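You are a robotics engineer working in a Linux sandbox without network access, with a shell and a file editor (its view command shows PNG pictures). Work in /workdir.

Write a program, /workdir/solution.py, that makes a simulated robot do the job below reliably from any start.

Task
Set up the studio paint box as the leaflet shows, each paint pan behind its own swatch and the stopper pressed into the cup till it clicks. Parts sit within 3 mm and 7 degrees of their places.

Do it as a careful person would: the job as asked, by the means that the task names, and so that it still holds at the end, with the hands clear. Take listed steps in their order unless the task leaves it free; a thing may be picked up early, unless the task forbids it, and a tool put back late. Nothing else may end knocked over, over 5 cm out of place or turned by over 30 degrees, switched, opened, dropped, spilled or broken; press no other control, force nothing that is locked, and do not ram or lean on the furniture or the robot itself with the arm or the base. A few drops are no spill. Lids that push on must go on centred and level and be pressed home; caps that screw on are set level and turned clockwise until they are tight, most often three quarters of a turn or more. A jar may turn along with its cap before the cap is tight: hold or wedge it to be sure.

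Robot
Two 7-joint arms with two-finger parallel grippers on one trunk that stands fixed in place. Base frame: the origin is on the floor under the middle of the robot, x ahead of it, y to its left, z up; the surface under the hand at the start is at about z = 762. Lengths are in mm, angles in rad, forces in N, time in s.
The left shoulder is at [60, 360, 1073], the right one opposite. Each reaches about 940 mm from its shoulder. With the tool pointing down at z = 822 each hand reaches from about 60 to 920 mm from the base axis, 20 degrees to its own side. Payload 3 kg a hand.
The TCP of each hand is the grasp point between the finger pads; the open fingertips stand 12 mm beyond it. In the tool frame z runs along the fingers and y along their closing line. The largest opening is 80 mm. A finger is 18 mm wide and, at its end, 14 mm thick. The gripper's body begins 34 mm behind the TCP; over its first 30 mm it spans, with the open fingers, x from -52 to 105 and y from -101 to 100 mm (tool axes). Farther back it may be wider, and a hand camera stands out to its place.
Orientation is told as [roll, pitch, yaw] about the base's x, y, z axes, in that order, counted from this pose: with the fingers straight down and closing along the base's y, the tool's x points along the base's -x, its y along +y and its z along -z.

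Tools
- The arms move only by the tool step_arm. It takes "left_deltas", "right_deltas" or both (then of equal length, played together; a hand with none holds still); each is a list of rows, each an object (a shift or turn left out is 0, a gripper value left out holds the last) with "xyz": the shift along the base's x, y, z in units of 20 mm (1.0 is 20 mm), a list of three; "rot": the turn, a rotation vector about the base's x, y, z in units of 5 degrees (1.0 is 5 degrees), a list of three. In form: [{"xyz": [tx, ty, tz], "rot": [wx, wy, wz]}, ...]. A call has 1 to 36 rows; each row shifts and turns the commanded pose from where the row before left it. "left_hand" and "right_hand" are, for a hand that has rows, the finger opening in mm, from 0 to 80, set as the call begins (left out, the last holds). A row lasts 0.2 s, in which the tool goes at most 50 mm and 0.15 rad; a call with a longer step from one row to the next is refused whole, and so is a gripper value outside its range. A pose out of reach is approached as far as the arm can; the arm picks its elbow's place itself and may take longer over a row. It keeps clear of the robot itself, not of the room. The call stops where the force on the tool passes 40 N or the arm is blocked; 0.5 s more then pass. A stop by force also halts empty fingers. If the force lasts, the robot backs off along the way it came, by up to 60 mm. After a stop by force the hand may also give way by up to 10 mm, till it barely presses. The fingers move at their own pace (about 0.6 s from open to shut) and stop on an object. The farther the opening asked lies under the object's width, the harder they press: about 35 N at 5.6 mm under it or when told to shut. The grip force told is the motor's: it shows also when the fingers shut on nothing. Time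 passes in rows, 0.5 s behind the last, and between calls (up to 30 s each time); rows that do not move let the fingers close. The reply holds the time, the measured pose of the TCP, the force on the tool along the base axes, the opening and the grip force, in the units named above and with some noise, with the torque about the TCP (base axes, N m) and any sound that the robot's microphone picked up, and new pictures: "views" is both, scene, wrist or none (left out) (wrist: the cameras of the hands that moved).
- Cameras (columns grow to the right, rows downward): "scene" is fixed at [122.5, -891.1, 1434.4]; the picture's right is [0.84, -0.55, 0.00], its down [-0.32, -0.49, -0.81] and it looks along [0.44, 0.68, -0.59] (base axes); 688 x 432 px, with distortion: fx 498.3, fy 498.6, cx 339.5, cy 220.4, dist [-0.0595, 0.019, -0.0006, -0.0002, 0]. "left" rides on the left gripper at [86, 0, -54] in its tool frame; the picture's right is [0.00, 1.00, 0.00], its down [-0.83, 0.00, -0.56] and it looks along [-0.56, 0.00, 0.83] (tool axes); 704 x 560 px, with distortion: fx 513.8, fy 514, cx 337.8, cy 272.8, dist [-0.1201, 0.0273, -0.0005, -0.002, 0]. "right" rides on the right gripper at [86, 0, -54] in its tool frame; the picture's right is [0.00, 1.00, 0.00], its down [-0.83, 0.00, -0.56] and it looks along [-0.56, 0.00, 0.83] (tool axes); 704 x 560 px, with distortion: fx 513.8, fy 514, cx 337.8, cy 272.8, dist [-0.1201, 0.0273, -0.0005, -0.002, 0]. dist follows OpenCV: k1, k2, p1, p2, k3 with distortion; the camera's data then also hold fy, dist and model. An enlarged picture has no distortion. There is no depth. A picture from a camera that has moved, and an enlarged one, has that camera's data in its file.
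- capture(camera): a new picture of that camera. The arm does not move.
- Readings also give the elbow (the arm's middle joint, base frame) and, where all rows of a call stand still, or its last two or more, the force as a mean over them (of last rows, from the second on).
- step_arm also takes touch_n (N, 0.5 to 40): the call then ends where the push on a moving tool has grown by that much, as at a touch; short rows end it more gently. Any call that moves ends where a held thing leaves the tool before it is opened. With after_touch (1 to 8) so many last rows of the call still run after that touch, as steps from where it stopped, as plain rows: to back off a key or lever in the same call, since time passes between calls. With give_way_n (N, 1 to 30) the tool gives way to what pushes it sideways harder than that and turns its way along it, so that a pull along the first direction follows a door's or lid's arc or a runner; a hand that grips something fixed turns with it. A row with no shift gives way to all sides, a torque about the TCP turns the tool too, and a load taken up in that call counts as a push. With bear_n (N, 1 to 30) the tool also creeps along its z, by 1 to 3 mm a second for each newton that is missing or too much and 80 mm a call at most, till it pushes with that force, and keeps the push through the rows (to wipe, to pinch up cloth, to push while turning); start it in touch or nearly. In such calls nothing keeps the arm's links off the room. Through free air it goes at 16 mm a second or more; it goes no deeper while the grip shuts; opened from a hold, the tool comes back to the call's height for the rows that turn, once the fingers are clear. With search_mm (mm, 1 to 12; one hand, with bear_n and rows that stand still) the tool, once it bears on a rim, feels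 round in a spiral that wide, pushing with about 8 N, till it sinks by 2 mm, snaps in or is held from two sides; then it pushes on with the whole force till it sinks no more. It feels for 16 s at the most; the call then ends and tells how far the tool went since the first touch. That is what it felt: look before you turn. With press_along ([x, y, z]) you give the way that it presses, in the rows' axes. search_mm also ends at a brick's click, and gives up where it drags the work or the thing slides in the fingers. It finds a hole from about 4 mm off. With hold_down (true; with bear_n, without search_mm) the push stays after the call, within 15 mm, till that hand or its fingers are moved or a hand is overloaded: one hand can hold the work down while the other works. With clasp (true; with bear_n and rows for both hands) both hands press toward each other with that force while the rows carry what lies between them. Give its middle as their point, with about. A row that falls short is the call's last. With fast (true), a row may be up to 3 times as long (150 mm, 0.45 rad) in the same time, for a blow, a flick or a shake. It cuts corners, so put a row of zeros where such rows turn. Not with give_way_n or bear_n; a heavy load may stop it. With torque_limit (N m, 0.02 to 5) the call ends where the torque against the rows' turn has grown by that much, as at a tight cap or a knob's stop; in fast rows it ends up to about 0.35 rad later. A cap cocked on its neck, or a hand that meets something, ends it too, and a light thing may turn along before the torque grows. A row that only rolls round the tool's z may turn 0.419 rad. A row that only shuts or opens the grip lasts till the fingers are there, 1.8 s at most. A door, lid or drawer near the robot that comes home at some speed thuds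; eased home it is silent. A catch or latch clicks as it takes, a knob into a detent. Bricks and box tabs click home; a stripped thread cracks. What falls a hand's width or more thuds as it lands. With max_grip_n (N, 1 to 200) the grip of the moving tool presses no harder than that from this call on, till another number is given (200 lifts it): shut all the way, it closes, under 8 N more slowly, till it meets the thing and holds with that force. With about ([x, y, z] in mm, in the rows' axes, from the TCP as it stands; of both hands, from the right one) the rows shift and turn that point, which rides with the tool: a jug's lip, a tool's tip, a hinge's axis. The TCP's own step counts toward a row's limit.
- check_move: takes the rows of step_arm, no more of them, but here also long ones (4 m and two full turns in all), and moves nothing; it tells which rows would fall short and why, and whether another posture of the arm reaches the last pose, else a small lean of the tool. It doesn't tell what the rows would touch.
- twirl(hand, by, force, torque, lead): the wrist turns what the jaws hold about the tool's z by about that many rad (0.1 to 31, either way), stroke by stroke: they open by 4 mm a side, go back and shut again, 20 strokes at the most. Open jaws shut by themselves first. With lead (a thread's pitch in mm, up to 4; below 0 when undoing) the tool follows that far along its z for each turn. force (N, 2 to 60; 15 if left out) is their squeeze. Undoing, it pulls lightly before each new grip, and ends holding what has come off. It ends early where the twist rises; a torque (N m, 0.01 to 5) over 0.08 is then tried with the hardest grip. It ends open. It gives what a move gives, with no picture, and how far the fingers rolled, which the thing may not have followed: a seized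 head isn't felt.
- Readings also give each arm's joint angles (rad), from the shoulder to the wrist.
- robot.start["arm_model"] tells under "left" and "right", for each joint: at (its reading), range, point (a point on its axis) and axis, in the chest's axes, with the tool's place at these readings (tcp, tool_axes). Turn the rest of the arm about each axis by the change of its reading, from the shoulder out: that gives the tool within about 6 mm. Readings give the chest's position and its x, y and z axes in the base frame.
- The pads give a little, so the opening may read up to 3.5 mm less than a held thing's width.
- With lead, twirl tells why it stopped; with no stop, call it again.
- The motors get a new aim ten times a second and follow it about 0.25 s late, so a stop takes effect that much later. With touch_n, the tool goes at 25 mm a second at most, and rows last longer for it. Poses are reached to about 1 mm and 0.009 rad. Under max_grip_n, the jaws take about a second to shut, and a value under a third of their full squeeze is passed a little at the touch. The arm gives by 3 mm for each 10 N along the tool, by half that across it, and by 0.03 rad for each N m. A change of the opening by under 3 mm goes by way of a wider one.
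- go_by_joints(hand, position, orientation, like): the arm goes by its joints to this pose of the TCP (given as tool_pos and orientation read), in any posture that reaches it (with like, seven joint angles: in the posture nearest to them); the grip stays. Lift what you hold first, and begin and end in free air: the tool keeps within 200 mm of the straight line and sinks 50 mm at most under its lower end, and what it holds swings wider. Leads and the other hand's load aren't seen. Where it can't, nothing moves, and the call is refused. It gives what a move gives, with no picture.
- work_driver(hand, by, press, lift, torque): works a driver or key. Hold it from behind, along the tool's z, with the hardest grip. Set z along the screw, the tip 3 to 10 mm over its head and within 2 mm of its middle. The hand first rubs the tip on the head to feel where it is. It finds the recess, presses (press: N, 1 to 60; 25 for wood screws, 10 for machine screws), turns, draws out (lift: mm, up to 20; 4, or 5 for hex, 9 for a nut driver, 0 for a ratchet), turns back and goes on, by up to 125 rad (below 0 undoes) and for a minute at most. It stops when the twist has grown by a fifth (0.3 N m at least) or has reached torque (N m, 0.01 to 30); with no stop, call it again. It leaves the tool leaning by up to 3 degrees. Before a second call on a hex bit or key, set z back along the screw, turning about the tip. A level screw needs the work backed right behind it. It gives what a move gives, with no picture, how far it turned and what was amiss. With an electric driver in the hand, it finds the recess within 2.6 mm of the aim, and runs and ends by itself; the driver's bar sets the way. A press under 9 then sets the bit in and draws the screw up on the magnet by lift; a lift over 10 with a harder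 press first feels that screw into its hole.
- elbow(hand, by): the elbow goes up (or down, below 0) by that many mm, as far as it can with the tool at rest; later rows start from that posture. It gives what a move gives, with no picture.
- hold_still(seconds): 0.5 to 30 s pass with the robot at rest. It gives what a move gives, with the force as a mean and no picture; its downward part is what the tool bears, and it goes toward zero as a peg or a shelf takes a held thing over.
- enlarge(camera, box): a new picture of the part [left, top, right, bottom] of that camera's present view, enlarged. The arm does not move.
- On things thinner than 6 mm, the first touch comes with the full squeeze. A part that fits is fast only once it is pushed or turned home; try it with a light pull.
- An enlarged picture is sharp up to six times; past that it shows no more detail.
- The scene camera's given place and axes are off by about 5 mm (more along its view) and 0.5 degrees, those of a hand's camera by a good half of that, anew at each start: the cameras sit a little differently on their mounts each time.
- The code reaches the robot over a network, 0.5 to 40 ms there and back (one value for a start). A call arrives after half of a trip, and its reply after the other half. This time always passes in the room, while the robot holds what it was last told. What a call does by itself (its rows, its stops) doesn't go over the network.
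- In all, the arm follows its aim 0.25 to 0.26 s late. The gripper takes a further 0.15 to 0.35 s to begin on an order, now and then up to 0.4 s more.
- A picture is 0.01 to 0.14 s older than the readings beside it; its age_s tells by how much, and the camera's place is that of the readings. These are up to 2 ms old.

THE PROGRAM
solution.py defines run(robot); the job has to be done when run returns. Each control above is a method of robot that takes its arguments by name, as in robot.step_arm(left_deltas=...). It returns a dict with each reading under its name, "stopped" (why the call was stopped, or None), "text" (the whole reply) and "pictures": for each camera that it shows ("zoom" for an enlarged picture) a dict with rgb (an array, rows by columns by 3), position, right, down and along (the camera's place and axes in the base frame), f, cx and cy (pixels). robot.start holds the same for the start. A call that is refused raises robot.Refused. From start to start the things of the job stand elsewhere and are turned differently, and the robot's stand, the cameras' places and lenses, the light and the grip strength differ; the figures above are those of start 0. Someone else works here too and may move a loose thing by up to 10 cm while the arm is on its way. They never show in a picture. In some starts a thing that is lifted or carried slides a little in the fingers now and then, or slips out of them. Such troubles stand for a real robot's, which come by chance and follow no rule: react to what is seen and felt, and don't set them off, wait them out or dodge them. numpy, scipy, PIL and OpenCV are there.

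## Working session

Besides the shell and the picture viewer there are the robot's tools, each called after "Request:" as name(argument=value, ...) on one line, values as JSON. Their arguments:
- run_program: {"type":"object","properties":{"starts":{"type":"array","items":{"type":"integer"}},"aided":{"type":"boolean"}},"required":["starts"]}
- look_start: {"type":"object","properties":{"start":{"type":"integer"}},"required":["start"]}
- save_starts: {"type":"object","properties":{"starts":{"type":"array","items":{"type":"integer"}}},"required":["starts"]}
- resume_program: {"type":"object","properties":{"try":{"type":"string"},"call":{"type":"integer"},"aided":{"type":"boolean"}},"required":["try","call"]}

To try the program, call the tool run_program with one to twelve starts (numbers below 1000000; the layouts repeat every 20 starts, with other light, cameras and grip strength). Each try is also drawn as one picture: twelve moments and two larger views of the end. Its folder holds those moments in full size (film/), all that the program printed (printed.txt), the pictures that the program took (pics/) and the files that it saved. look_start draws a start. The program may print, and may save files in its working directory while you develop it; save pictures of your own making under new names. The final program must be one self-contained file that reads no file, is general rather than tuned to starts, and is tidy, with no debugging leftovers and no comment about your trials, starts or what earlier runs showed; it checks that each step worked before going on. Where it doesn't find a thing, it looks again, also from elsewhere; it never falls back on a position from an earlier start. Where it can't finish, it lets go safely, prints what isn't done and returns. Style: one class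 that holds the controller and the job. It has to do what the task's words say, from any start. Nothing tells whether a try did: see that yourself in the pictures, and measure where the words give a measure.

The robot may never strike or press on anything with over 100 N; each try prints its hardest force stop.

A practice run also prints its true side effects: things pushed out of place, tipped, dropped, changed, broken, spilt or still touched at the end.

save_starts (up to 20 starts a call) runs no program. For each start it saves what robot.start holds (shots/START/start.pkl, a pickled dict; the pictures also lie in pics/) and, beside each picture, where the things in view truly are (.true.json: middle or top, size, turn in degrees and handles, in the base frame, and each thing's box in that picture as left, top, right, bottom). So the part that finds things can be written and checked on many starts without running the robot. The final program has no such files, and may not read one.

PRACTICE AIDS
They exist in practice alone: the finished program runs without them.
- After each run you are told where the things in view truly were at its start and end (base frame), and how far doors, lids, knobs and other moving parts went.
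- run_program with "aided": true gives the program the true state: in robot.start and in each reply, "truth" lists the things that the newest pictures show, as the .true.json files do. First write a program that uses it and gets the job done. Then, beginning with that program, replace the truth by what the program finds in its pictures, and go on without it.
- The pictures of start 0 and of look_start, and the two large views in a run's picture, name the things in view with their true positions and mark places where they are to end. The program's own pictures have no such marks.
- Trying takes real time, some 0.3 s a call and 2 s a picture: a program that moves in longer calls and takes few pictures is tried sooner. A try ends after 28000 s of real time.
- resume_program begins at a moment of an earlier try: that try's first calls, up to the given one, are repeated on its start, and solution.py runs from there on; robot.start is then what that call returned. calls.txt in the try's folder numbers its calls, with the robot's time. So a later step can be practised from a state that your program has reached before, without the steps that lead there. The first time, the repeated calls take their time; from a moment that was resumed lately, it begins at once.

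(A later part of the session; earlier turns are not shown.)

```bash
class PaintBoxJob:
    def __init__(self, robot):
        self.robot = robot
        self.parts = parts_in_order()
        self.pans = self.parts[:len(POCKETS)]
        self.box = self.leaflet = None
        self.table = 762.0
        self.load = None        # the part in the fingers
        self.reply = robot.start
        self.arms = [self.describe_arm("right", -1), self.describe_arm("left", 1)]
        self.arm = self.arms[0]

    def run(self):
        try:
            self.get_ready()
            for _ in range(3):
                for part in self.parts:
                    self.bring_home(part)
                if self.inspect():
                    break
        except (Mishap, self.robot.Refused) as trouble:
            print("Cannot go on:", trouble)
        self.stand_back()
        undone = [part.name for part in self.parts if not part.home]
        print("Not done: " + ", ".join(undone) if undone else "The paint box is set up.")

    # ------------------------------------------------------------ readings and motion

    def describe_arm(self, name, side):
        start = self.robot.start
        shot = start["pictures"][name]
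        shoulder = np.add(start["chest position"], start["arm_model"][name]["point"][1])
        return Record(name=name, side=side, shoulder=shoulder, lens=camera_of(shot), parked=False, white=None,
                      bias=shot["position"] - (self.reading(name) @ MOUNT)[:3, 3], drift=np.zeros(6), fix=pose())

    def reading(self, name):
        roll, pitch, yaw = np.degrees(self.reply[name + "_orientation"])
        return pose(self.reply[name + "_tool_pos"], yaw, pitch, roll) @ DOWN

    @property
    def tool(self):
        """The working hand's pose, as its camera's place tells it."""
        return advanced(self.reading(self.arm.name), self.arm.drift)

    @property
    def opening(self):
        return self.reply[self.arm.name + "_gripper_width"]

    def step(self, rows, opening=None, **options):
        """Play rows with the working hand and keep track of its load. Tells whether the call was stopped."""
        options[self.arm.name + "_deltas"] = rows
        if opening is not None:
            options[self.arm.name + "_hand"] = float(opening)
        self.reply = self.robot.step_arm(**options)
        part = self.load
        if part:
            part.pose = self.tool @ part.hold
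            if self.opening < part.width - 5:
                self.load = None
                self.lose(part, "slipped out of the fingers")
        return self.reply["stopped"] is not None

    def set_fingers(self, opening):
        self.step([{"xyz": [0, 0, 0]}] * 3, opening)

    def bearing(self, arm, point):
        return np.degrees(np.arctan2(point[1] - arm.shoulder[1], point[0] - arm.shoulder[0]))

    def coordinates(self, arm, tool):
        """A tool pose as place, lean and yaw, and how far that yaw is from the middle of the wrist's range."""
        upright = tool @ DOWN
        lean = np.cross((0, 0, 1), upright[:3, 2])
        lean *= np.radians(angle((0, 0, 1), upright[:3, 2])) / max(norm(lean), 1e-9)
        middle = self.bearing(arm, tool[:3, 3]) - 45 * arm.side
        twist = (heading(nudge(np.r_[0, 0, 0, -lean]) @ upright) - middle + 180) % 360 - 180
        return np.r_[tool[:3, 3], lean, middle + twist], twist

    def strain(self, arm, tool):
        """How awkward a pose is for an arm; infinite where it is out of reach."""
        coordinates, twist = self.coordinates(arm, tool)
        axis = tool[:3, 2]
        flange = tool[:3, 3] - 207 * axis - arm.shoulder
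        outward = flange - (flange @ axis) * axis
        stretch = norm(flange - 88 * outward / norm(outward))
        if not 280 < stretch < REACH or abs(twist) > 140 or tool[0, 3] < 300:
            return np.inf
        return 2 * (stretch / REACH) ** 6 + 2 * (twist / 140) ** 2 + 6 * norm(coordinates[3:6])

    def path(self, way, stride):
        """Poses from the present one along some waypoints, at most a stride apart."""
        stops = [self.coordinates(self.arm, tool)[0] for tool in [self.tool, *way]]
        poses = []
        for a, b in zip(stops, stops[1:]):
            turn = norm(b[3:6] - a[3:6]) + np.radians(abs(b[6] - a[6]))
            for c in np.linspace(a, b, int(max(norm(b[:3] - a[:3]) / stride, turn / 0.14)) + 2)[1:]:
                poses.append(advanced(pose(c[:3], c[6]) @ DOWN, np.r_[0, 0, 0, c[3:6]]))
        return poses

    def move(self, *way, stride=40, rest=1, opening=None, **options):
        """Go along waypoints. Tells whether something stopped the hand."""
        poses = [self.tool] + self.path(way, stride)
        steps = [gap(a, b) for a, b in zip(poses, poses[1:])] + [np.zeros(6)] * rest
        rows = [{"xyz": (s[:3] / 20).tolist(), "rot": (np.degrees(s[3:]) / 5).tolist()} for s in steps]
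        return any(self.step(rows[k:k + 36], opening, **options) for k in range(0, len(rows), 36))

    def feel(self, goal, stride=1.5):
        """Go slowly to a pose, or until something is touched."""
        return self.move(goal, stride=stride, rest=0, touch_n=7)

    def settle(self, goal, within):
        for _ in range(4):
            error = gap(self.tool, goal)
            if norm(error[:2]) < within and abs(error[2]) < 2 * within and norm(error[3:]) < 0.012:
                return
            self.move(goal, stride=15, rest=0)
        if distance(self.tool, goal) > 3:
            raise Mishap("the hand does not come to its place")

    def hand_solids(self, opening):
        return PALM + fingers(round(opening))

    def surroundings(self, but=None):
        """Solids of the box and of the parts whose places are known."""
        solids = [] if self.box is None else moved(BOX.solids, self.box)
        for part in self.parts:
            if part.pose is not None and part is not but:
                solids += moved(part.shape.solids, part.pose)
        return solids

    def obstacles(self, but, floor):
        """The surroundings, the leaflet with room to spare and all that lies under a floor."""
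        solids = self.surroundings(but) + [block((0, 1300), (-1000, 800), (floor - 100, floor))]
        if self.leaflet is not None:
            for shift in ((-3, -3, 0), (3, -3, 0)):
                solids += moved(LEAFLET.solids, self.leaflet @ pose(shift))
        return solids

    def travel(self, goal, opening=None):
        """Go to a pose in free air: straight if that is clear, else higher up or nearer the robot."""
        body = self.hand_solids(max(self.opening, opening or 0))
        if self.load:
            body = body + moved(self.load.shape.solids, self.load.hold)
        around = self.obstacles(self.load, self.table + 25)
        ends = (self.tool, goal)
        top = max(end[2, 3] for end in ends)
        ways = [[goal]]
        for back, rise in sorted(product((0, 40, 80, 140), (0, 15, 40, 80, 140)), key=sum):
            a, b = (raised(end, top + rise - end[2, 3]) for end in ends)
            ways.append([a, *[pose((-back, 0, 0)) @ end for end in (a, b) if back], b, goal])
        for way in ways:
            poses = [tool for tool in self.path(way, 12) if min(distance(tool, end) for end in ends) > 6]
            if all(apart(moved(body, tool), around, 2) for tool in poses):
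                if self.move(*way, stride=30 if self.load else 45, rest=2, opening=opening):
                    raise Mishap("the hand was stopped on its way")
                return
        raise Mishap("there is no clear way")

    def park(self):
        self.travel(pose((400, 500 * self.arm.side, 1000)) @ DOWN)
        self.arm.parked = True

    def use(self, arm):
        """Work with one arm, the other standing aside."""
        for self.arm in self.arms:
            if self.arm is not arm and not self.arm.parked:
                self.park()
        self.arm, arm.parked = arm, False

    # ------------------------------------------------------------ looking

    def picture(self, of=None):
        """A view from the working hand, enlarged on some points if they are given."""
        arm = self.arm
        if of is None:
            shot = self.robot.capture(camera=arm.name)["pictures"][arm.name]
        else:
            size = np.array(arm.lens.rgb.shape[1::-1])
            uv = project(arm.lens, of, self.tool @ MOUNT @ arm.fix).clip(0, size)
            half = size * np.clip((np.ptp(uv, axis=0) / size).max() * 0.75, 0.1, 0.5)
            middle = ((uv.min(0) + uv.max(0)) / 2).clip(half, size - half)
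            window = np.r_[middle - half, middle + half].astype(int).tolist()
            shot = self.robot.enlarge(camera=arm.name, box=window)["pictures"]["zoom"]
        view = camera_of(shot)
        view.mounted = pose(-arm.bias) @ view.eye
        view.eye = view.mounted @ arm.fix
        arm.drift = gap(self.reading(arm.name), view.mounted @ inv(MOUNT))
        view.fingers = moved(fingers(round(self.opening)), self.tool)
        return view

    def viewpoint(self, arm, target, depth, turn, lean, roll=0):
        """The tool pose whose camera faces a target, its line of sight leaning from the vertical."""
        yaw = self.bearing(arm, target) - turn * arm.side
        eye = pose(yaw=yaw, pitch=CAMERA_TILT - lean) @ DOWN @ MOUNT @ pose(yaw=roll)
        eye[:3, 3] = target - depth * eye[:3, 2]
        return eye @ inv(MOUNT)

    def can_stand(self, arm, tool, around):
        return self.strain(arm, tool) < np.inf and apart(moved(self.hand_solids(80), tool), around, 15)

    def aim(self, target, depth, turn=0, leans=(15, 25, 35, 45), arms=None):
        """Point a camera at a target. Tells whether one can be."""
        around = self.obstacles(None, self.table + 50)
        arms = arms or sorted(self.arms, key=lambda arm: norm(target - arm.shoulder) - 120 * (arm is self.arm))
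        for arm, lean in product(arms, leans):
            tool = self.viewpoint(arm, target, depth, turn, lean)
            if self.can_stand(arm, tool, around):
                self.use(arm)
                self.travel(tool, None if self.load else 80)
                return True
        return False

    def see_box(self, view):
        """Measure the box by its labels. Tells whether the picture shows it."""
        others = [s for part in self.parts if part.pose is not None and not (part.home and self.box is None)
                  for s in moved(part.shape.solids, part.pose)]
        fits = [] if self.box is None else [refine(BOX, self.box, view, others)]
        if not fits or fits[0].score < 0.7:
            guesses = sightings(BOX, view, self.table + BOX_HEIGHT, 3)
            fits = [fit for fit in (refine(BOX, guess, view, others) for guess in guesses) if fit.share > 0.4]
        fit = max(fits, key=lambda fit: fit.score, default=None)
        if fit is None or fit.score < 0.6:
            return False
        self.put_box(fit.pose)
        return True

    def put_box(self, T):
        if self.box is not None:
            for part in self.parts:
                if part.home:
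                    part.pose = T @ inv(self.box) @ part.pose
        self.box = T

    def find_box(self, arms=None):
        places = [(x, y, self.table) for y in (-200, 50, -450) for x in (630, 450, 800)]
        for target in places if self.box is None else [self.box[:3, 3], *places]:
            if self.aim(np.array(target), 430, leans=(30, 40), arms=arms) and self.see_box(self.picture()):
                return
        raise Mishap("the box is not to be seen")

    def find_leaflet(self):
        places = np.array(list(product(range(-200, 201, 5), range(90, 300, 4), [0.0])))
        for u, depth in ((70, 480), (0, 520), (140, 440), (-70, 520)):
            target = apply(self.box, (u, 150, 40))
            turn = self.bearing(self.arm, target) * self.arm.side
            if self.aim(target, depth, turn, (55, 65), [self.arm]):
                view = self.picture()
                ground = apply(pose((*self.box[:2, 3], self.table), -90), places + (u, 0, 0))
                guess = brightest_outline(LEAFLET, view, ground, range(-102, -77, 2))
                fit = refine(LEAFLET, guess, view, self.surroundings(), (6, 4, 2, 1.5))
                if fit.score > 0.5:
                    self.leaflet = fit.pose
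                    return
        raise Mishap("the leaflet is not to be seen")

    def calibration_poses(self):
        """Some views of the labels from directions that differ as much as the arm allows."""
        around = self.obstacles(None, self.table + 70)
        tools = [self.viewpoint(self.arm, apply(self.box, (u, -45, 0)), *settings) for u in (-85, 0)
                 for settings in product((180, 270), (0, -50, 45, 90), (20, 38, 55), (0, -35, 35))]
        tools = [tool for tool in tools
                 if angle(tool[:3, 2], (0, 0, -1)) < 30 and self.can_stand(self.arm, tool, around)]
        chosen = tools[:1]
        while len(chosen) < min(7, len(tools)):
            chosen.append(max(tools, key=lambda tool: min(
                norm(gap(tool, other) / (350, 350, 350, 1, 1, 1)) for other in chosen)))
        return sorted(chosen, key=lambda tool: -self.arm.side * self.coordinates(self.arm, tool)[1])

    def calibrate(self):
        """Find how the working hand's camera sits on its mount, and what it takes for white."""
        for _ in range(3):
            views, edges = [], []
            for tool in self.calibration_poses():
                self.travel(tool, 80)
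                view = self.picture()
                if self.see_box(view):
                    views.append(view)
                    edges.append(find_edges(BOX, self.box, view, (), 0.7))
            if len(views) >= 4:
                def residual(x):
                    return np.concatenate([misfit(found, self.box @ nudge(x[:6]), view, view.mounted @ nudge(x[6:]))
                                           for found, view in zip(edges, views)])
                weight, x = np.concatenate([found.weight for found in edges]), np.zeros(12)
                for soft in (3, 1, 0.5):
                    x = solve(residual, weight, (10, 10, 10, 0.1, 0.1, 0.1, 3, 3, 3, 0.006, 0.006, 0.006), soft, x)
                if np.percentile(abs(residual(x))[weight > 0.5], 90) < 0.7:
                    self.arm.fix = nudge(x[6:])
                    self.put_box(self.box @ nudge(x[:6]))
                    return self.read_swatches(views)
            self.find_box([self.arm])
        raise Mishap("the camera cannot be calibrated")

    def read_swatches(self, views):
        """Give each pan the tint of its swatch, taken against the paper on both sides of it."""
        whites = []
        for pan, (u, v) in zip(self.pans, SWATCHES):
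            swatch = apply(self.box, circle(3, 0.4, (u, v)))
            paper = apply(self.box, [(u + side, v + along, 0.4) for side in (-14.2, 14.2) for along in (-6, -4, -2)])
            colours = []
            for view in views:
                view.eye = view.mounted @ self.arm.fix
                if (in_sight(view, project(view, swatch)).all()
                        and not hidden(swatch, view.eye[:3, 3], view.fingers, 3).any()):
                    colours.append((colour_at(view, swatch), colour_at(view, paper)))
            if colours:
                pan.tint = np.median([colour / white for colour, white in colours], 0)
                whites += [white for _, white in colours]
        self.arm.white = np.median(whites, 0)

    def unlikeness(self, part, colour):
        return colour_gap(colour, self.arm.white * part.tint)

    def has_its_colour(self, part, view, T):
        """Whether what a close view shows at a pose is coloured like the part, and not like another pan."""
        colour = colour_at(view, apply(T, part.shape.face))
        if not any(part is pan for pan in self.pans):
            return self.unlikeness(part, colour) < 0.45
        colour = colour / np.maximum(colour_at(view, apply(T, PAN_RIM)), 1) * self.arm.white
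        return part is min(self.pans, key=lambda pan: self.unlikeness(pan, colour))

    def measure(self, part, guess):
        """Look closely at where a part should be. Tells whether it is there."""
        view = self.picture(apply(guess, corners(part.shape.solids)))
        fit = refine(part.shape, guess, view, self.surroundings(part))
        if fit.score < 0.6 or fit.share < 0.25 or not self.has_its_colour(part, view, fit.pose):
            return False
        part.pose = fit.pose
        return True

    def measure_in_fingers(self, part):
        """See how the part sits in the fingers, for it may have slid."""
        view = self.picture(apply(part.pose, corners(part.shape.solids)))
        others, fits = self.surroundings(part), []
        for x, z, pitch in product((0, -5, 5), (0, 4), (0, -12, 12)):
            slid = pose((x, 0, 8 + z), pitch=pitch) @ pose((0, 0, -8))
            fits.append(refine(part.shape, self.tool @ slid @ part.hold, view, others))
            if fits[-1].score > 0.8:
                break
        fit = max(fits, key=lambda fit: fit.score)
        if fit.score < 0.45:
            raise Mishap(f"the {part.name} does not sit in the fingers as it should")
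        part.hold, part.pose = inv(self.tool) @ fit.pose, fit.pose

    def scan(self):
        """Find, in the present view, the parts whose places are not known."""
        view, others = self.picture(), self.surroundings()
        guesses, leads = {}, []

        def vacant(T):
            return all(other.pose is None or distance(other.pose, T) > 15 for other in self.parts)

        for part in (part for part in self.parts if part.pose is None):
            shape = part.shape
            if id(shape.outline) not in guesses:
                guesses[id(shape.outline)] = [T for height in (7, BOX_HEIGHT) for T in sightings(
                    shape, view, self.table + height - corners(shape.solids)[:, 2].min(), 24)]
            for T in filter(vacant, guesses[id(shape.outline)]):
                unlike = self.unlikeness(part, colour_at(view, apply(T, shape.face)))
                fit = refine(shape, T, view, others) if unlike < 0.4 else None
                if fit and fit.score > 0.6 and fit.share > 0.45:
                    leads.append((unlike - fit.score, part, fit.pose))
        tried = []
        for _, part, T in sorted(leads, key=lambda lead: lead[0]):
            earlier = [place for other, place in tried if other is part]
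            if part.pose is None and vacant(T) and len(earlier) < 2 and all(distance(T, e) > 10 for e in earlier):
                tried.append((part, T))
                self.measure(part, T)

    def search(self, parts, near=None):
        """Look from place after place until the given parts are found."""
        for turn in (0, 50):
            targets = [apply(self.box, (u, v, -15)) for u, v in LOOKOUTS]
            if near is not None:
                targets = [np.r_[near[:2], self.table + 10], *sorted(targets, key=lambda target: norm(target - near))]
            for target in targets:
                if all(part.pose is not None for part in parts):
                    return
                if self.aim(target, 300, turn):
                    self.scan()

    def lose(self, part, how):
        part.last_seen, part.pose, part.home = part.pose[:3, 3], None, False
        raise Mishap(f"the {part.name} {how}")

    # ------------------------------------------------------------ planning

    def holds(self, part, T, floor, slack=0, only=None):
        """For each arm and grip, the easiest clear way to have the fingers round a part that lies at T."""
        around = self.obstacles(part, floor)
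        found = []
        for arm, grip in only or product(self.arms, part.shape.grips):
            options = [(self.strain(arm, T @ turn @ grip.pose) + (6 - play) / 2, turn, min(grip.width + 2 * play, 80))
                       for turn in part.shape.turns for play in (6, 4, 2.5)]
            for cost, turn, opening in sorted((o for o in options if o[0] < np.inf), key=lambda o: o[0]):
                tool, body = T @ turn @ grip.pose, self.hand_solids(opening)
                if all(apart(moved(body, raised(tool, slack) @ pose((0, 0, -by))), around, 0.7)
                       for by in (0, 15, 30, LOOK_BACK)):
                    found.append(Record(arm=arm, grip=grip, turn=turn, tool=tool, opening=opening,
                                        cost=cost + grip.cost))
                    break
        return sorted(found, key=lambda hold: hold.cost)

    def carries(self, part, holds, T, floor, slack=0):
        """The ways to have the part at T with the same arm and grip as one of some holds, easiest first."""
        ends = self.holds(part, T, floor, slack, [(hold.arm, hold.grip) for hold in holds]) if holds else []
        found = [Record(pick=hold, put=end, cost=hold.cost + end.cost, spot=None)
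                 for hold in holds for end in ends if end.arm is hold.arm and end.grip is hold.grip]
        return sorted(found, key=lambda carry: carry.cost)

    def free_spots(self, part):
        around = self.surroundings(part)
        height = self.table - corners(part.shape.solids)[:, 2].min()
        for (u, v), yaw in product(SPOTS, (0, 60, -60)):
            spot = pose((*apply(self.box, (u, v, 0))[:2], height), heading(self.box @ part.seat) + yaw)
            if apart(moved(part.shape.solids, spot), around, 20):
                yield spot

    def plan(self, part, aside=False):
        """How to move a part: to its seat if one grip does it, else to a spot where it is gripped anew."""
        level = pose(part.pose[:3, 3], heading(part.pose))
        lying = level if angle(part.pose[:3, 2], (0, 0, 1)) < 3 else part.pose
        lowest = apply(lying, corners(part.shape.solids))[:, 2].min()
        picks = self.holds(part, lying, min(lowest, self.table + 10) - 1)
        seat, slack = self.box @ part.seat, 3 if part.shape is BRUSH else 0.5
        plans = [] if aside else self.carries(part, picks, seat, self.table, slack)
        if picks and (not plans or plans[0].cost > 12):
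            puts = self.holds(part, seat, self.table, slack)[:4]
            for spot in self.free_spots(part):
                first = self.carries(part, picks[:4], spot, self.table - 1)
                second = first and self.carries(part, puts, spot, self.table - 1)
                if second:
                    first[0].spot = spot
                    first[0].cost += second[0].cost + distance(spot, lying) / 200 + distance(spot, seat) / 200
                    plans.append(first[0])
        return min(plans, key=lambda plan: plan.cost, default=None)

    # ------------------------------------------------------------ handling

    def grasp(self, part, aside):
        """Plan a part's move, look at it closely and take it. Gives the plan."""
        plan = self.plan(part, aside)
        for _ in range(3):
            if plan is None:
                return None
            self.use(plan.pick.arm)
            self.travel(backed(plan.pick.tool, LOOK_BACK), 80)
            if not self.measure(part, part.pose):
                self.lose(part, "is not where it was")
            plan = self.plan(part, aside)
            if plan and plan.pick.arm is self.arm and norm(gap(self.tool, plan.pick.tool)[3:]) < 0.3:
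                break
        else:
            raise Mishap(f"no grip on the {part.name} can be settled on")
        pick = plan.pick
        top = apply(inv(pick.tool) @ part.pose, corners(part.shape.solids))[:, 2].min()
        over = backed(pick.tool, FINGERTIP - top + 6)
        self.move(backed(pick.tool, LOOK_BACK - 10), over, stride=20, opening=pick.opening)
        self.settle(over, 0.8)
        self.feel(pick.tool, 2)
        if distance(self.tool, pick.tool) > 3.5:
            self.lose(part, "cannot be reached round")
        self.set_fingers(0)
        if not -4 < self.opening - pick.grip.width < 2:
            self.set_fingers(pick.opening)
            self.lose(part, "is not between the fingers")
        part.hold, part.width, part.home, self.load = inv(pick.grip.pose), self.opening, False, part
        part.pose = self.tool @ part.hold
        return plan

    def aloft(self, part, T, least=0):
        """The tool pose that holds the part at carrying height over T."""
        lowest = apply(T, corners(part.shape.solids))[:, 2].min()
        return raised(T, max(self.box[2, 3] + CARRY - lowest, least)) @ inv(part.hold)

    def lift(self, part):
        if self.move(raised(self.tool, 10), self.aloft(part, part.pose, 20), stride=10, rest=0):
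            raise Mishap(f"the {part.name} does not come up")

    def check_box(self, part, turn):
        """With the part on its way, measure the box from over the labels nearest its seat."""
        tool = self.aloft(part, self.box @ part.seat @ turn, 20)
        u, v, _ = apply(inv(self.box), tool[:3, 3])
        shift = self.box[:3, :3] @ (np.clip(u, -116, 25) - u, np.clip(v, -46, 0) - v, 0)
        self.travel(pose(shift) @ tool)
        if not self.see_box(self.picture()):
            self.find_box([self.arm])

    def lower(self, part, T):
        """Bring the part over T and down by touch. Gives how far over T it has stopped."""
        def tool(height):
            return T @ pose((0, 0, 0)) @ inv(part.hold) if height == 0 else raised(T @ inv(part.hold), height)

        self.travel(self.aloft(part, T, HOVER + 6))
        self.feel(tool(HOVER), 5)
        self.measure_in_fingers(part)
        self.move(tool(POCKET_DEPTH + 3), stride=10, rest=0)
        self.settle(tool(POCKET_DEPTH + 3), 0.5)
        self.feel(tool(-3))
        return part.pose[2, 3] - T[2, 3]

    def press(self, part):
        """Push the stopper down till it clicks."""
        self.step([{"xyz": [0, 0, 0]}] * 15, bear_n=30)
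        return "click" in self.reply["text"]

    def let_go(self, opening):
        self.load = None
        self.set_fingers(opening)
        self.move(backed(self.tool, 20), backed(self.tool, LOOK_BACK), stride=10, rest=2)

    def sits_right(self, part):
        """Whether a part, as last measured, is in its seat."""
        errors = [gap(self.box @ part.seat @ turn, part.pose) for turn in part.shape.turns]
        return norm(errors[0][:3]) < 2.2 and min(norm(error[3:]) for error in errors) < np.radians(9)

    def transfer(self, part, aside=False):
        """Move a part once. Tells whether there was a way to."""
        plan = self.grasp(part, aside)
        if plan is None:
            return False
        self.lift(part)
        if plan.spot is not None:
            self.lower(part, plan.spot @ plan.put.turn)
        else:
            for _ in range(3):
                self.check_box(part, plan.put.turn)
                if self.lower(part, self.box @ part.seat @ plan.put.turn) < (7 if part.shape is STOPPER else 4):
                    break
                self.lift(part)
            else:
                raise Mishap(f"the {part.name} does not go into its seat")
            if part.shape is STOPPER:
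                self.press(part)
        self.let_go(min(plan.put.opening, part.width + 9))
        if not self.measure(part, part.pose):
            self.lose(part, "is not where it was let go")
        part.home = self.sits_right(part)
        return True

    def make_safe(self):
        """Set down what the hand holds and draw the hand back."""
        part = self.load
        if part:
            self.lift(part)
            holds = [hold for spot in self.free_spots(part) for hold in self.holds(
                part, spot, self.table - 5, only=[(self.arm, Record(pose=inv(part.hold), width=part.width, cost=0))])]
            if holds:
                hold = min(holds, key=lambda hold: hold.cost + distance(hold.tool, self.tool) / 100)
                self.travel(self.aloft(part, hold.tool @ part.hold))
            self.feel(raised(self.tool, self.table - 3 - apply(part.pose, corners(part.shape.solids))[:, 2].min()), 2)
            self.let_go(min(part.width + 9, 80))
        lowest = apply(self.tool, corners(self.hand_solids(self.opening)))[:, 2].min()
        if lowest < self.table + 75:
            self.move(raised(self.tool, self.table + 75 - lowest), stride=15)

    def bring_home(self, part):
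        for _ in range(8):
            if part.home:
                return
            try:
                self.make_safe()
                if part.pose is None:
                    self.search([part], part.last_seen)
                if part.pose is None:
                    break
                if not self.transfer(part):
                    others = [other for other in self.parts
                              if other is not part and other.pose is not None and not other.home]
                    others.sort(key=lambda other: distance(other.pose, part.pose))
                    if not any(self.transfer(other, aside=True) for other in others[:2]):
                        self.lose(part, "cannot be gripped where it lies")
            except Mishap as trouble:
                print("Trying again:", trouble)
        if not part.home:
            raise Mishap(f"the {part.name} cannot be put in its place")

    # ------------------------------------------------------------ before and after

    def get_ready(self):
        self.find_box([self.arms[0]])
        self.table = self.box[2, 3] - BOX_HEIGHT
        self.find_leaflet()
        for arm in self.arms:
            self.use(arm)
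            self.calibrate()
            self.table = self.box[2, 3] - BOX_HEIGHT
        self.search(self.parts)

    def inspect(self):
        """Look at every part once more. Tells whether all are in their seats."""
        self.aim(apply(self.box, (0, 0, 0)), 290)
        if not self.see_box(self.picture()):
            self.find_box()
        for part in self.parts:
            if not self.measure(part, self.box @ part.seat):
                part.last_seen, part.pose = part.pose[:3, 3], None
            part.home = part.pose is not None and self.sits_right(part)
        return all(part.home for part in self.parts)

    def stand_back(self):
        for action in (self.make_safe, self.park):
            try:
                action()
            except (Mishap, self.robot.Refused) as trouble:
                print("While standing back:", trouble)


def run(robot):
    PaintBoxJob(robot).run()
E
python3 - <<'E'
s=open('vis.py').read()
s=s.replace('''def project(view''','''def camera_of(shot):
    eye = pose(shot["position"])
    eye[:3, :3] = Rotation.from_matrix(np.transpose([shot["right"], shot["down"], shot["along"]])).as_matrix()
    return Record(rgb=cv2.GaussianBlur(shot["rgb"].astype(np.float32), (0, 0), 0.7), eye=eye,
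                  focal=np.array([shot["f"], shot.get("fy", shot["f"])]), centre=np.array([shot["cx"], shot["cy"]]),
                  dist=np.array(shot.get("dist", np.zeros(5)), float))


def project(view''',1)
open('vis.py','w').write(s)
E
cat > ../dev/dbg.py <<'E'


# ================= development wrapper =================
import time, pickle, traceback
np.set_printoptions(suppress=True, linewidth=200, precision=1)
_refine = refine
NAMES = {id(v): k for k, v in dict(BOX=BOX, LEAFLET=LEAFLET, PAN=PAN, WHITE_PAN=WHITE_PAN, DISH=DISH, CUP=CUP, STOPPER=STOPPER, BRUSH=BRUSH).items()}
def P(T): return '(%.1f %.1f %.1f y%.1f t%.1f)' % (*T[:3, 3], heading(T), angle(T[:3, 2], (0, 0, 1)))
def refine(shape, guess, view, *a, **k):
    f = _refine(shape, guess, view, *a, **k)
    if hasattr(view, 'log'): view.log.append((NAMES[id(shape)], guess, f.pose, f.score, f.share))
    return f
class Counter:
    def __init__(s, robot): s._r = robot; s.n = 0; s.start = robot.start; s.Refused = robot.Refused
    def __getattr__(s, k):
        f = getattr(s._r, k)
        def g(**kw):
            s.n += 1
            return f(**kw)
        return g
class Dev(PaintBoxJob):
    def __init__(s, robot):
        s.views = []; s.t0 = time.time(); super().__init__(Counter(robot))
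    def say(s, *a): print('[%d t%.0f r%.0f]' % (s.robot.n, s.reply['time'], time.time() - s.t0), *a)
    def step(s, rows, opening=None, **o):
        try: return super().step(rows, opening, **o)
        finally:
            r = s.reply; extra = {k: v for k, v in r.items() if 'sound' in k or 'heard' in k or 'microphone' in k}
            if (r['stopped'] and 'as much as was asked' not in r['stopped']) or extra or 'bear_n' in o:
                s.say('   step:', r['stopped'], extra, P(s.tool @ DOWN), r[s.arm.name + '_contact_force'], s.opening)
                if 'bear_n' in o: print('\n'.join(l[:300] for l in r['text'].split('\n') if not l.startswith(('left_', 'right_', 'chest', 'truth'))))
    def picture(s, of=None):
        v = super().picture(of); v.log = []; s.last = v
        s.views.append(dict(n=s.robot.n, arm=s.arm.name, zoom=of is not None, eye=v.eye, mounted=v.mounted, tool=s.tool, opening=s.opening, log=v.log, box=s.box, drift=s.arm.drift, white=s.arm.white,
                            parts={p.name: p.pose for p in s.parts}))
        return v
    def best(s):
        l = max(s.last.log, key=lambda l: l[3], default=None)
        return 'none' if l is None else 'fit %s s%.2f v%.2f n%d moved %s' % (P(l[2]), l[3], l[4], len(s.last.log), gap(l[1], l[2])[:3])
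    def see_box(s, v):
        b = s.box; ok = super().see_box(v); s.say('  box', s.arm.name, ok, s.best()); return ok
    def find_leaflet(s):
        try: super().find_leaflet()
        finally: s.say('leaflet', s.best())
    def calibrate(s):
        super().calibrate(); s.say('calibrated', s.arm.name, s.arm.fix[:3, 3].round(2).tolist(), gap(pose(), s.arm.fix)[3:] * 1e3, 'bias', s.arm.bias, P(s.box), 'white', s.arm.white, 'tints', [None if p.tint is None else (p.tint * 100).astype(int).tolist() for p in s.pans])
    def has_its_colour(s, part, view, T):
        ok = super().has_its_colour(part, view, T); c = colour_at(view, apply(T, part.shape.face))
        if 'pan' in part.name:
            rim = colour_at(view, apply(T, PAN_RIM)); g = sorted((round(float(s.unlikeness(p, c / rim * s.arm.white)), 2), p.name[:-4]) for p in s.pans)[:2]
        else: rim = ''; g = round(float(s.unlikeness(part, c)), 2)
        s.col = (c.astype(int), rim if isinstance(rim, str) else rim.astype(int), g); return ok
    def measure(s, part, guess):
        s.col = (); ok = super().measure(part, guess); s.say('  measure', part.name, ok, s.best(), *s.col); return ok
    def measure_in_fingers(s, part):
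        h = part.hold
        try: super().measure_in_fingers(part)
        finally: s.say('  in fingers', s.best(), 'slid', apply(part.hold @ inv(h), (0, 0, 8)) - (0, 0, 8), np.degrees(gap(h, part.hold)[3:]), 'w', s.opening)
    def scan(s):
        s.say('scan', s.arm.name, P(s.tool @ DOWN)); super().scan(); s.say('  missing', [p.name for p in s.parts if p.pose is None])
    def plan(s, part, aside=False):
        t = time.time(); p = super().plan(part, aside)
        s.say('  plan', part.name, None if p is None else '%s w%d open %d/%d cost %.1f pick %s put %s %s' % (p.pick.arm.name, p.pick.grip.width, p.pick.opening, p.put.opening, p.cost, P(p.pick.tool @ DOWN), P(p.put.tool @ DOWN), 'RELAY' if p.spot is not None else ''), '%.1fs' % (time.time() - t)); return p
    def lower(s, part, T):
        r = super().lower(part, T); s.say('  lowered', part.name, 'short %.1f' % r, gap(T, part.pose)[:2], s.reply['stopped'] is not None, s.reply[s.arm.name + '_contact_force']); return r
    def settle(s, goal, within):
        n = s.robot.n; super().settle(goal, within); e = gap(s.tool, goal)
        if s.robot.n - n > 3: s.say('  settle', s.robot.n - n, e[:3], np.degrees(e[3:]))
    def sits_right(s, part):
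        ok = super().sits_right(part); s.say('  SEAT', part.name, ok, apply(inv(s.box), part.pose[:3, 3]) - part.seat[:3, 3]); return ok
    def bring_home(s, part):
        if not part.home: s.say('==', part.name)
        if STOP == part.name: raise Mishap('dev stop')
        super().bring_home(part)
def run(robot):
    job = Dev(robot)
    try: job.run()
    except Exception: traceback.print_exc(); print(traceback.format_exc())
    job.say('end'); pickle.dump(job.views, open('views.pkl', 'wb'))
E
cat > ../dev/build.sh <<'E'
#!/bin/bash
cd /workdir; cat src/geo.py src/vis.py src/shapes.py src/job.py > solution.py
if [ "$1" != final ]; then cat dev/dbg.py >> solution.py; echo "STOP = '$1'" >> solution.py; [ -n "$2" ] && cat $2 >> solution.py; fi
python3 -c "import solution"
E
chmod +x ../dev/build.sh; time ../dev/build.sh "pink pan"; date
```

```text
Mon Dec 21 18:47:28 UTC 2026
real	0m1.257s
user	0m1.088s
sys	0m0.132s
```

Request:
run_program(starts=[0])

```text
start 0: the program ran to its end; ended at 220 s after 121 calls; force stops 0; side effects: none; picture: runs/006_start0/film.png
truly, at the start (base frame, mm): studio paint box middle [520.0, -186.0, 781.0], turned -87.0 degrees; yellow paint pan middle [509.0, -446.0, 778.0], turned -87.0 degrees; orange paint pan middle [509.0, 66.0, 778.0], turned -92.0 degrees; red paint pan middle [575.0, 12.0, 778.0], turned -90.0 degrees; pink paint pan middle [509.0, 174.0, 778.0], turned -95.0 degrees; purple paint pan middle [509.0, -554.0, 778.0], turned -95.0 degrees; blue paint pan middle [575.0, 120.0, 778.0], turned -93.0 degrees; teal paint pan middle [510.0, 3.0, 778.0], turned 36.0 degrees; green paint pan middle [509.0, -500.0, 778.0], turned -91.0 degrees; beige paint pan middle [575.0, 66.0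, 778.0], turned -86.0 degrees; brown paint pan middle [509.0, -392.0, 778.0], turned -94.0 degrees; black paint pan middle [491.0, 126.0, 778.0], turned 102.0 degrees; white paint pan middle [575.0, 174.0, 778.0], turned -89.0 degrees; mixing dish middle [682.0, -549.0, 776.0], turned -125.0 degrees; water cup middle [602.0, -483.0, 789.0], turned -90.0 degrees; studio paintbrush middle [635.0, 90.0, 782.0], turned -180.0 degrees
truly, at the end (base frame, mm): studio paint box middle [520.0, -186.0, 781.0], turned -87.0 degrees; yellow paint pan middle [533.0, -69.0, 786.0], turned -87.0 degrees; orange paint pan middle [534.0, -100.0, 786.0], turned -87.0 degrees; red paint pan middle [536.0, -131.0, 786.0], turned -87.0 degrees; pink paint pan middle [509.0, 174.0, 778.0], turned -95.0 degrees; purple paint pan middle [509.0, -554.0, 778.0], turned -95.0 degrees; blue paint pan middle [575.0, 120.0, 778.0], turned -93.0 degrees; teal paint pan middle [510.0, 3.0, 778.0], turned 36.0 degrees; green paint pan middle [509.0, -500.0, 778.0], turned -91.0 degrees; beige paint pan middle [575.0, 66.0, 778.0], turned -86.0 degrees; brown paint pan middle [605.0, -393.0, 778.0], turned -105.0 degrees; black paint pan middle [491.0, 126.0, 778.0], turned 102.0 degrees; white paint pan middle [575.0, 174.0, 778.0], turned -89.0 degrees; mixing dish middle [682.0, -549.0, 776.0], turned -125.0 degrees; water cup middle [602.0, -483.0, 789.0], turned -90.0 degrees; studio paintbrush middle [635.0, 90.0, 782.0], turned -180.0 degrees
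8 777.6 y2.8 t1.3) s0.99 v0.80 n1 moved [-0.3 -0.2  0.1] [97 83 10] [106 104  89] [(0.05, 'yellow'), (0.31, 'orange')]
[82 t167 r302]   SEAT yellow pan True [0.1 0.2 0.3]
[82 t167 r302] == orange pan
[82 t167 r302]   plan orange pan right w38 open 50/50 cost 1.1 pick (509.9 65.8 789.5 y88.0 t3.8) put (533.5 -100.7 798.9 y92.8 t1.2)  0.9s
[84 t169 r307]   measure orange pan True fit (508.9 65.8 769.9 y-2.1 t0.6) s1.00 v1.00 n1 moved [-1.   1.4  2. ] [93 50 11] [87 85 72] [(0.13, 'orange'), (0.4, 'yellow')]
[84 t169 r308]   plan orange pan right w38 open 50/50 cost 0.7 pick (508.9 65.8 791.6 y87.9 t0.0) put (533.5 -100.7 798.9 y92.8 t1.2)  0.9s
[90 t180 r326]   box right True fit (519.8 -186.2 784.9 y-87.1 t1.1) s1.00 v0.54 n1 moved [-0.2  0.2  0. ]
[93 t183 r333]   in fingers fit (534.2 -99.2 792.1 y2.9 t0.7) s0.99 v0.84 n3 moved [-0.7  3.3  0.8] slid [-0.5  0.4 -1.1] [-0.6 -0.3  0.2] w 37.1
[97 t188 r341]   lowered orange pan short 0.5 [0.7 0.5] True [-0.6, 0.0, -0.3]
[100 t191 r348]   measure orange pan True fit (534.1 -100.2 777.7 y3.0 t1.3) s1.00 v0.80 n1 moved [-0.3 -0.2  0. ] [85 45  8] [96 94 82] [(0.06, 'orange'), (0.37, 'yellow')]
[100 t191 r348]   SEAT orange pan True [-0.2  0.5  0.5]
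[100 t191 r348] == red pan
[100 t191 r348]   plan red pan right w38 open 50/50 cost 0.8 pick (575.8 11.8 791.6 y90.1 t0.0) put (534.8 -131.4 798.9 y92.9 t1.1)  0.7s
[102 t194 r352]   measure red pan True fit (574.9 12.2 770.8 y-0.1 t0.8) s1.00 v1.00 n1 moved [-0.9  0.4  0.9] [82 21 16] [84 82 70] [(0.17, 'red'), (0.5, 'brown')]
[102 t194 r353]   plan red pan right w38 open 50/50 cost 0.7 pick (574.9 12.2 792.5 y89.9 t0.0) put (534.8 -131.4 798.9 y92.9 t1.1)  0.7s
[108 t203 r370]   box right True fit (519.7 -186.3 784.8 y-87.1 t1.1) s0.99 v0.60 n1 moved [-0.1 -0.1 -0. ]
[111 t206 r377]   in fingers fit (534.7 -133.0 789.5 y2.9 t1.5) s0.98 v0.85 n1 moved [-0.3 -1.1 -1. ] slid [1.2 0.4 1. ] [ 0.1 -0.5  0.1] w 36.8
[116 t210 r384]   settle 4 [ 0.5 -0.8 -0.1] [-0.   0.1  0.2]
[117 t213 r390]   lowered red pan short 0.9 [ 0.7 -0.3] True [0.0, -0.9, 0.0]
[120 t216 r396]   measure red pan True fit (535.8 -131.4 777.9 y2.7 t1.3) s1.00 v0.80 n1 moved [ 0.   0.4 -0.2] [92 22 16] [116 113  99] [(0.11, 'red'), (0.52, 'brown')]
[120 t216 r396]   SEAT red pan True [-0.   0.7  0.7]
[120 t216 r396] == pink pan
Cannot go on: dev stop
Not done: pink pan, purple pan, blue pan, teal pan, green pan, beige pan, brown pan, black pan, white pan, dish, cup, stopper, brush
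[121 t220 r400] end
```

```bash
cd /workdir; cut -c1-260 runs/006_start0/printed.txt | head -90
```

```text
[3 t4 r7]   box right True fit (517.7 -187.1 785.5 y-86.8 t0.8) s0.97 v1.00 n3 moved [-0.5  0.3 -2. ]
[5 t8 r16] leaflet fit (669.7 -281.4 761.0 y-89.6 t0.2) s1.00 v0.67 n1 moved [-2.   0.7  1. ]
[7 t15 r24]   box right True fit (519.5 -184.8 785.5 y-86.7 t0.9) s0.99 v0.98 n1 moved [ 1.8  2.3 -0. ]
[9 t18 r29]   box right True fit (518.9 -184.8 784.7 y-86.9 t0.8) s0.87 v1.00 n1 moved [-0.6 -0.  -0.8]
[11 t20 r34]   box right True fit (518.9 -185.7 785.2 y-86.7 t0.8) s0.99 v1.00 n1 moved [ 0.  -0.9  0.5]
[13 t23 r39]   box right True fit (520.0 -185.7 785.6 y-86.8 t0.9) s0.99 v0.89 n1 moved [ 1.1 -0.   0.4]
[15 t26 r44]   box right True fit (519.8 -186.9 784.8 y-86.9 t1.3) s0.98 v1.00 n1 moved [-0.3 -1.2 -0.8]
[17 t29 r49]   box right True fit (520.6 -187.1 785.5 y-86.7 t1.3) s0.98 v0.94 n1 moved [ 0.9 -0.2  0.7]
[19 t33 r55]   box right True fit (521.4 -186.9 785.8 y-86.9 t1.6) s0.99 v1.00 n1 moved [0.8 0.2 0.3]
[19 t33 r55] calibrated right [0.0, -0.94, 0.85] [-7.  -0.9  6.2] bias [-1.2  1.   1.5] (520.1 -186.2 784.7 y-87.1 t1.2) white [165.2 161.2 141.2] tints [[100, 89, 20], [100, 59, 19], [89, 23, 22], [99, 47, 75], [50, 27, 79], [19, 31, 92], [22, 70, 79], [29, 6
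[22 t43 r69]   box left True fit (520.7 -187.3 785.6 y-87.2 t1.6) s0.64 v1.00 n4 moved [0.5 0.3 0.9]
[24 t47 r76]   box left True fit (520.1 -187.7 784.8 y-87.1 t1.5) s0.69 v1.00 n4 moved [-0.6 -0.4 -0.8]
[26 t52 r81]   box left True fit (519.5 -186.6 784.1 y-87.1 t0.9) s0.89 v0.92 n1 moved [-0.6  1.  -0.7]
[28 t54 r88]   box left True fit (519.1 -186.3 784.3 y-87.1 t1.3) s0.71 v0.96 n1 moved [-0.4  0.4  0.2]
[30 t58 r94]   box left True fit (519.0 -185.4 785.2 y-87.2 t1.1) s0.67 v1.00 n4 moved [0.5 0.7 0.5]
[32 t62 r99]   box left True fit (519.3 -185.4 783.7 y-87.1 t0.9) s0.98 v0.81 n1 moved [ 0.3  0.1 -1.5]
[34 t64 r104]   box left True fit (520.4 -184.5 784.4 y-87.0 t1.2) s0.72 v1.00 n1 moved [1.1 0.8 0.6]
[34 t64 r104] calibrated left [0.35, -0.46, -0.7] [-2.2  4.  -0.5] bias [-0.2 -0.5  0.2] (520.2 -185.9 784.9 y-87.0 t1.2) white [150.1 143.8 123.8] tints [[102, 91, 13], [101, 57, 12], [89, 18, 16], [100, 47, 75], [49, 25, 79], [17, 30, 92], [16, 72, 81], [25,
[35 t70 r110] scan left (515.1 92.6 980.8 y-30.8 t19.2)
[37 t70 r141]   measure white pan True fit (575.8 174.4 769.5 y1.4 t1.0) s0.86 v1.00 n1 moved [-0.3 -1.4  1.1] [167 161 146] [157 152 135] [(0.03, 'white'), (0.45, 'beige')]
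[38 t70 r143]   measure pink pan True fit (511.8 176.8 765.2 y174.5 t8.8) s0.95 v1.00 n1 moved [0.5 0.1 1.8] [149  71  92] [144 138 124] [(0.06, 'pink'), (0.48, 'white')]
[39 t70 r145]   measure teal pan True fit (510.9 2.4 769.2 y126.1 t0.5) s1.00 v1.00 n1 moved [-0.1  2.4  5.6] [14 72 69] [106 102  89] [(0.09, 'teal'), (0.74, 'blue')]
[40 t70 r147]   measure black pan True fit (492.3 125.9 768.6 y12.5 t2.3) s1.00 v1.00 n1 moved [ 0.6  0.1 -0.8] [38 36 34] [133 128 114] [(0.17, 'black'), (0.45, 'white')]
[41 t70 r149]   measure red pan True fit (575.8 11.8 769.9 y0.1 t0.5) s1.00 v1.00 n1 moved [ 0.4  0.1 -1.1] [99 21 14] [106 101  87] [(0.05, 'red'), (0.59, 'brown')]
[42 t70 r151]   measure orange pan True fit (509.9 64.3 767.9 y-2.0 t3.8) s0.82 v1.00 n1 moved [-0.9  1.6  2.2] [120  63  16] [112 107  94] [(0.16, 'orange'), (0.42, 'yellow')]
[43 t70 r153]   measure beige pan True fit (575.6 65.9 770.2 y4.1 t0.4) s1.00 v1.00 n1 moved [ 0.2  0.  -0.6] [69 54 26] [75 71 60] [(0.07, 'beige'), (0.35, 'brown')]
[44 t70 r154]   measure blue pan True fit (575.7 120.0 769.7 y177.1 t0.2) s0.99 v1.00 n1 moved [-0.1  0.1 -0.1] [22 32 78] [104 100  87] [(0.13, 'blue'), (0.68, 'purple')]
[44 t70 r154]   missing ['yellow pan', 'purple pan', 'green pan', 'brown pan', 'dish', 'cup', 'stopper', 'brush']
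[46 t92 r159] scan right (542.6 -482.1 980.6 y-14.2 t19.2)
[48 t92 r194]   measure green pan True fit (509.3 -500.3 770.0 y-1.1 t0.4) s1.00 v1.00 n1 moved [-0.3  1.   1.8] [33 79 26] [126 125 113] [(0.04, 'green'), (0.68, 'beige')]
[49 t92 r195]   measure purple pan True fit (509.3 -554.3 770.2 y175.0 t0.6) s1.00 v1.00 n1 moved [-0.7  1.   2.8] [ 79  43 109] [154 153 139] [(0.08, 'purple'), (0.49, 'pink')]
[50 t92 r197]   measure dish True fit (681.3 -549.5 766.4 y55.3 t7.8) s0.88 v1.00 n1 moved [-0.1  0.2  0.3] [141 141 129]  0.04
[51 t92 r199]   measure stopper True fit (602.3 -551.4 769.3 y0.0 t0.6) s0.98 v0.64 n1 moved [ 0.5 -0.2 -0.6] [27 56 48]  0.04
[52 t92 r201]   measure yellow pan True fit (509.5 -446.2 769.9 y2.9 t0.3) s1.00 v1.00 n1 moved [-0.2 -0.   1.4] [160 139  26] [152 152 137] [(0.18, 'yellow'), (0.31, 'orange')]
[53 t92 r203]   measure cup True fit (602.6 -483.4 769.8 y-0.0 t0.3) s0.93 v1.00 n1 moved [-0.8  0.3  1.1] [92 91 81]  0.08
[54 t92 r205]   measure brown pan True fit (509.5 -392.0 769.8 y175.9 t0.2) s1.00 v1.00 n1 moved [ 0.  -0.2  1.1] [80 51 36] [149 148 135] [(0.23, 'brown'), (0.28, 'beige')]
[54 t92 r205]   missing ['brush']
[55 t113 r208] scan right (376.7 -200.4 979.6 y26.9 t19.1)
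[56 t113 r214]   missing ['brush']
[57 t120 r219] scan right (379.9 57.0 975.4 y52.5 t19.4)
[58 t120 r226]   missing ['brush']
[59 t128 r233] scan right (401.3 -474.8 976.0 y-18.7 t19.3)
[60 t128 r239]   missing ['brush']
[61 t135 r245] scan right (615.1 60.5 980.4 y36.8 t9.2)
[63 t135 r256]   measure brush True fit (635.1 87.9 782.5 y-89.4 t1.8) s0.96 v0.97 n1 moved [-0.2 -0.2  1.3] [35 44 64]  0.04
[63 t135 r256]   missing []
[63 t135 r256] == yellow pan
[63 t135 r257]   plan yellow pan right w38 open 50/50 cost 0.7 pick (509.5 -446.2 791.6 y92.9 t0.0) put (531.9 -69.1 798.8 y93.0 t1.2)  0.4s
[65 t144 r263]   measure yellow pan True fit (508.8 -446.2 769.9 y3.0 t0.8) s1.00 v1.00 n1 moved [-0.6 -0.   0.1] [130 113  28] [135 135 123] [(0.37, 'yellow'), (0.39, 'orange')]
[65 t144 r264]   plan yellow pan right w38 open 50/50 cost 0.7 pick (508.8 -446.2 791.6 y93.0 t0.0) put (531.9 -69.1 798.8 y93.0 t1.2)  0.3s
[72 t155 r282]   box right True fit (520.0 -186.4 784.8 y-87.2 t1.2) s1.00 v0.46 n1 moved [-0.2 -0.5 -0. ]
[75 t158 r288]   in fingers fit (531.2 -70.0 790.9 y2.2 t1.3) s0.96 v0.83 n1 moved [-0.3 -0.3  0.6] slid [ 0.3  0.4 -0.6] [ 0.  -0.1  0.4] w 37.0
[79 t163 r296]   lowered yellow pan short 0.2 [0.5 0. ] True [-0.3, -0.2, -0.3]
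[82 t167 r302]   measure yellow pan True fit (532.6 -69.8 777.6 y2.8 t1.3) s0.99 v0.80 n1 moved [-0.3 -0.2  0.1] [97 83 10] [106 104  89] [(0.05, 'yellow'), (0.31, 'orange')]
[82 t167 r302]   SEAT yellow pan True [0.1 0.2 0.3]
[82 t167 r302] == orange pan
[82 t167 r302]   plan orange pan right w38 open 50/50 cost 1.1 pick (509.9 65.8 789.5 y88.0 t3.8) put (533.5 -100.7 798.9 y92.8 t1.2)  0.9s
[84 t169 r307]   measure orange pan True fit (508.9 65.8 769.9 y-2.1 t0.6) s1.00 v1.00 n1 moved [-1.   1.4  2. ] [93 50 11] [87 85 72] [(0.13, 'orange'), (0.4, 'yellow')]
[84 t169 r308]   plan orange pan right w38 open 50/50 cost 0.7 pick (508.9 65.8 791.6 y87.9 t0.0) put (533.5 -100.7 798.9 y92.8 t1.2)  0.9s
[90 t180 r326]   box right True fit (519.8 -186.2 784.9 y-87.1 t1.1) s1.00 v0.54 n1 moved [-0.2  0.2  0. ]
[93 t183 r333]   in fingers fit (534.2 -99.2 792.1 y2.9 t0.7) s0.99 v0.84 n3 moved [-0.7  3.3  0.8] slid [-0.5  0.4 -1.1] [-0.6 -0.3  0.2] w 37.1
[97 t188 r341]   lowered orange pan short 0.5 [0.7 0.5] True [-0.6, 0.0, -0.3]
[100 t191 r348]   measure orange pan True fit (534.1 -100.2 777.7 y3.0 t1.3) s1.00 v0.80 n1 moved [-0.3 -0.2  0. ] [85 45  8] [96 94 82] [(0.06, 'orange'), (0.37, 'yellow')]
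[100 t191 r348]   SEAT orange pan True [-0.2  0.5  0.5]
[100 t191 r348] == red pan
[100 t191 r348]   plan red pan right w38 open 50/50 cost 0.8 pick (575.8 11.8 791.6 y90.1 t0.0) put (534.8 -131.4 798.9 y92.9 t1.1)  0.7s
[102 t194 r352]   measure red pan True fit (574.9 12.2 770.8 y-0.1 t0.8) s1.00 v1.00 n1 moved [-0.9  0.4  0.9] [82 21 16] [84 82 70] [(0.17, 'red'), (0.5, 'brown')]
[102 t194 r353]   plan red pan right w38 open 50/50 cost 0.7 pick (574.9 12.2 792.5 y89.9 t0.0) put (534.8 -131.4 798.9 y92.9 t1.1)  0.7s
[108 t203 r370]   box right True fit (519.7 -186.3 784.8 y-87.1 t1.1) s0.99 v0.60 n1 moved [-0.1 -0.1 -0. ]
[111 t206 r377]   in fingers fit (534.7 -133.0 789.5 y2.9 t1.5) s0.98 v0.85 n1 moved [-0.3 -1.1 -1. ] slid [1.2 0.4 1. ] [ 0.1 -0.5  0.1] w 36.8
[116 t210 r384]   settle 4 [ 0.5 -0.8 -0.1] [-0.   0.1  0.2]
[117 t213 r390]   lowered red pan short 0.9 [ 0.7 -0.3] True [0.0, -0.9, 0.0]
[120 t216 r396]   measure red pan True fit (535.8 -131.4 777.9 y2.7 t1.3) s1.00 v0.80 n1 moved [ 0.   0.4 -0.2] [92 22 16] [116 113  99] [(0.11, 'red'), (0.52, 'brown')]
[120 t216 r396]   SEAT red pan True [-0.   0.7  0.7]
[120 t216 r396] == pink pan
Cannot go on: dev stop
Not done: pink pan, purple pan, blue pan, teal pan, green pan, beige pan, brown pan, black pan, white pan, dish, cup, stopper, brush
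[121 t220 r400] end
```

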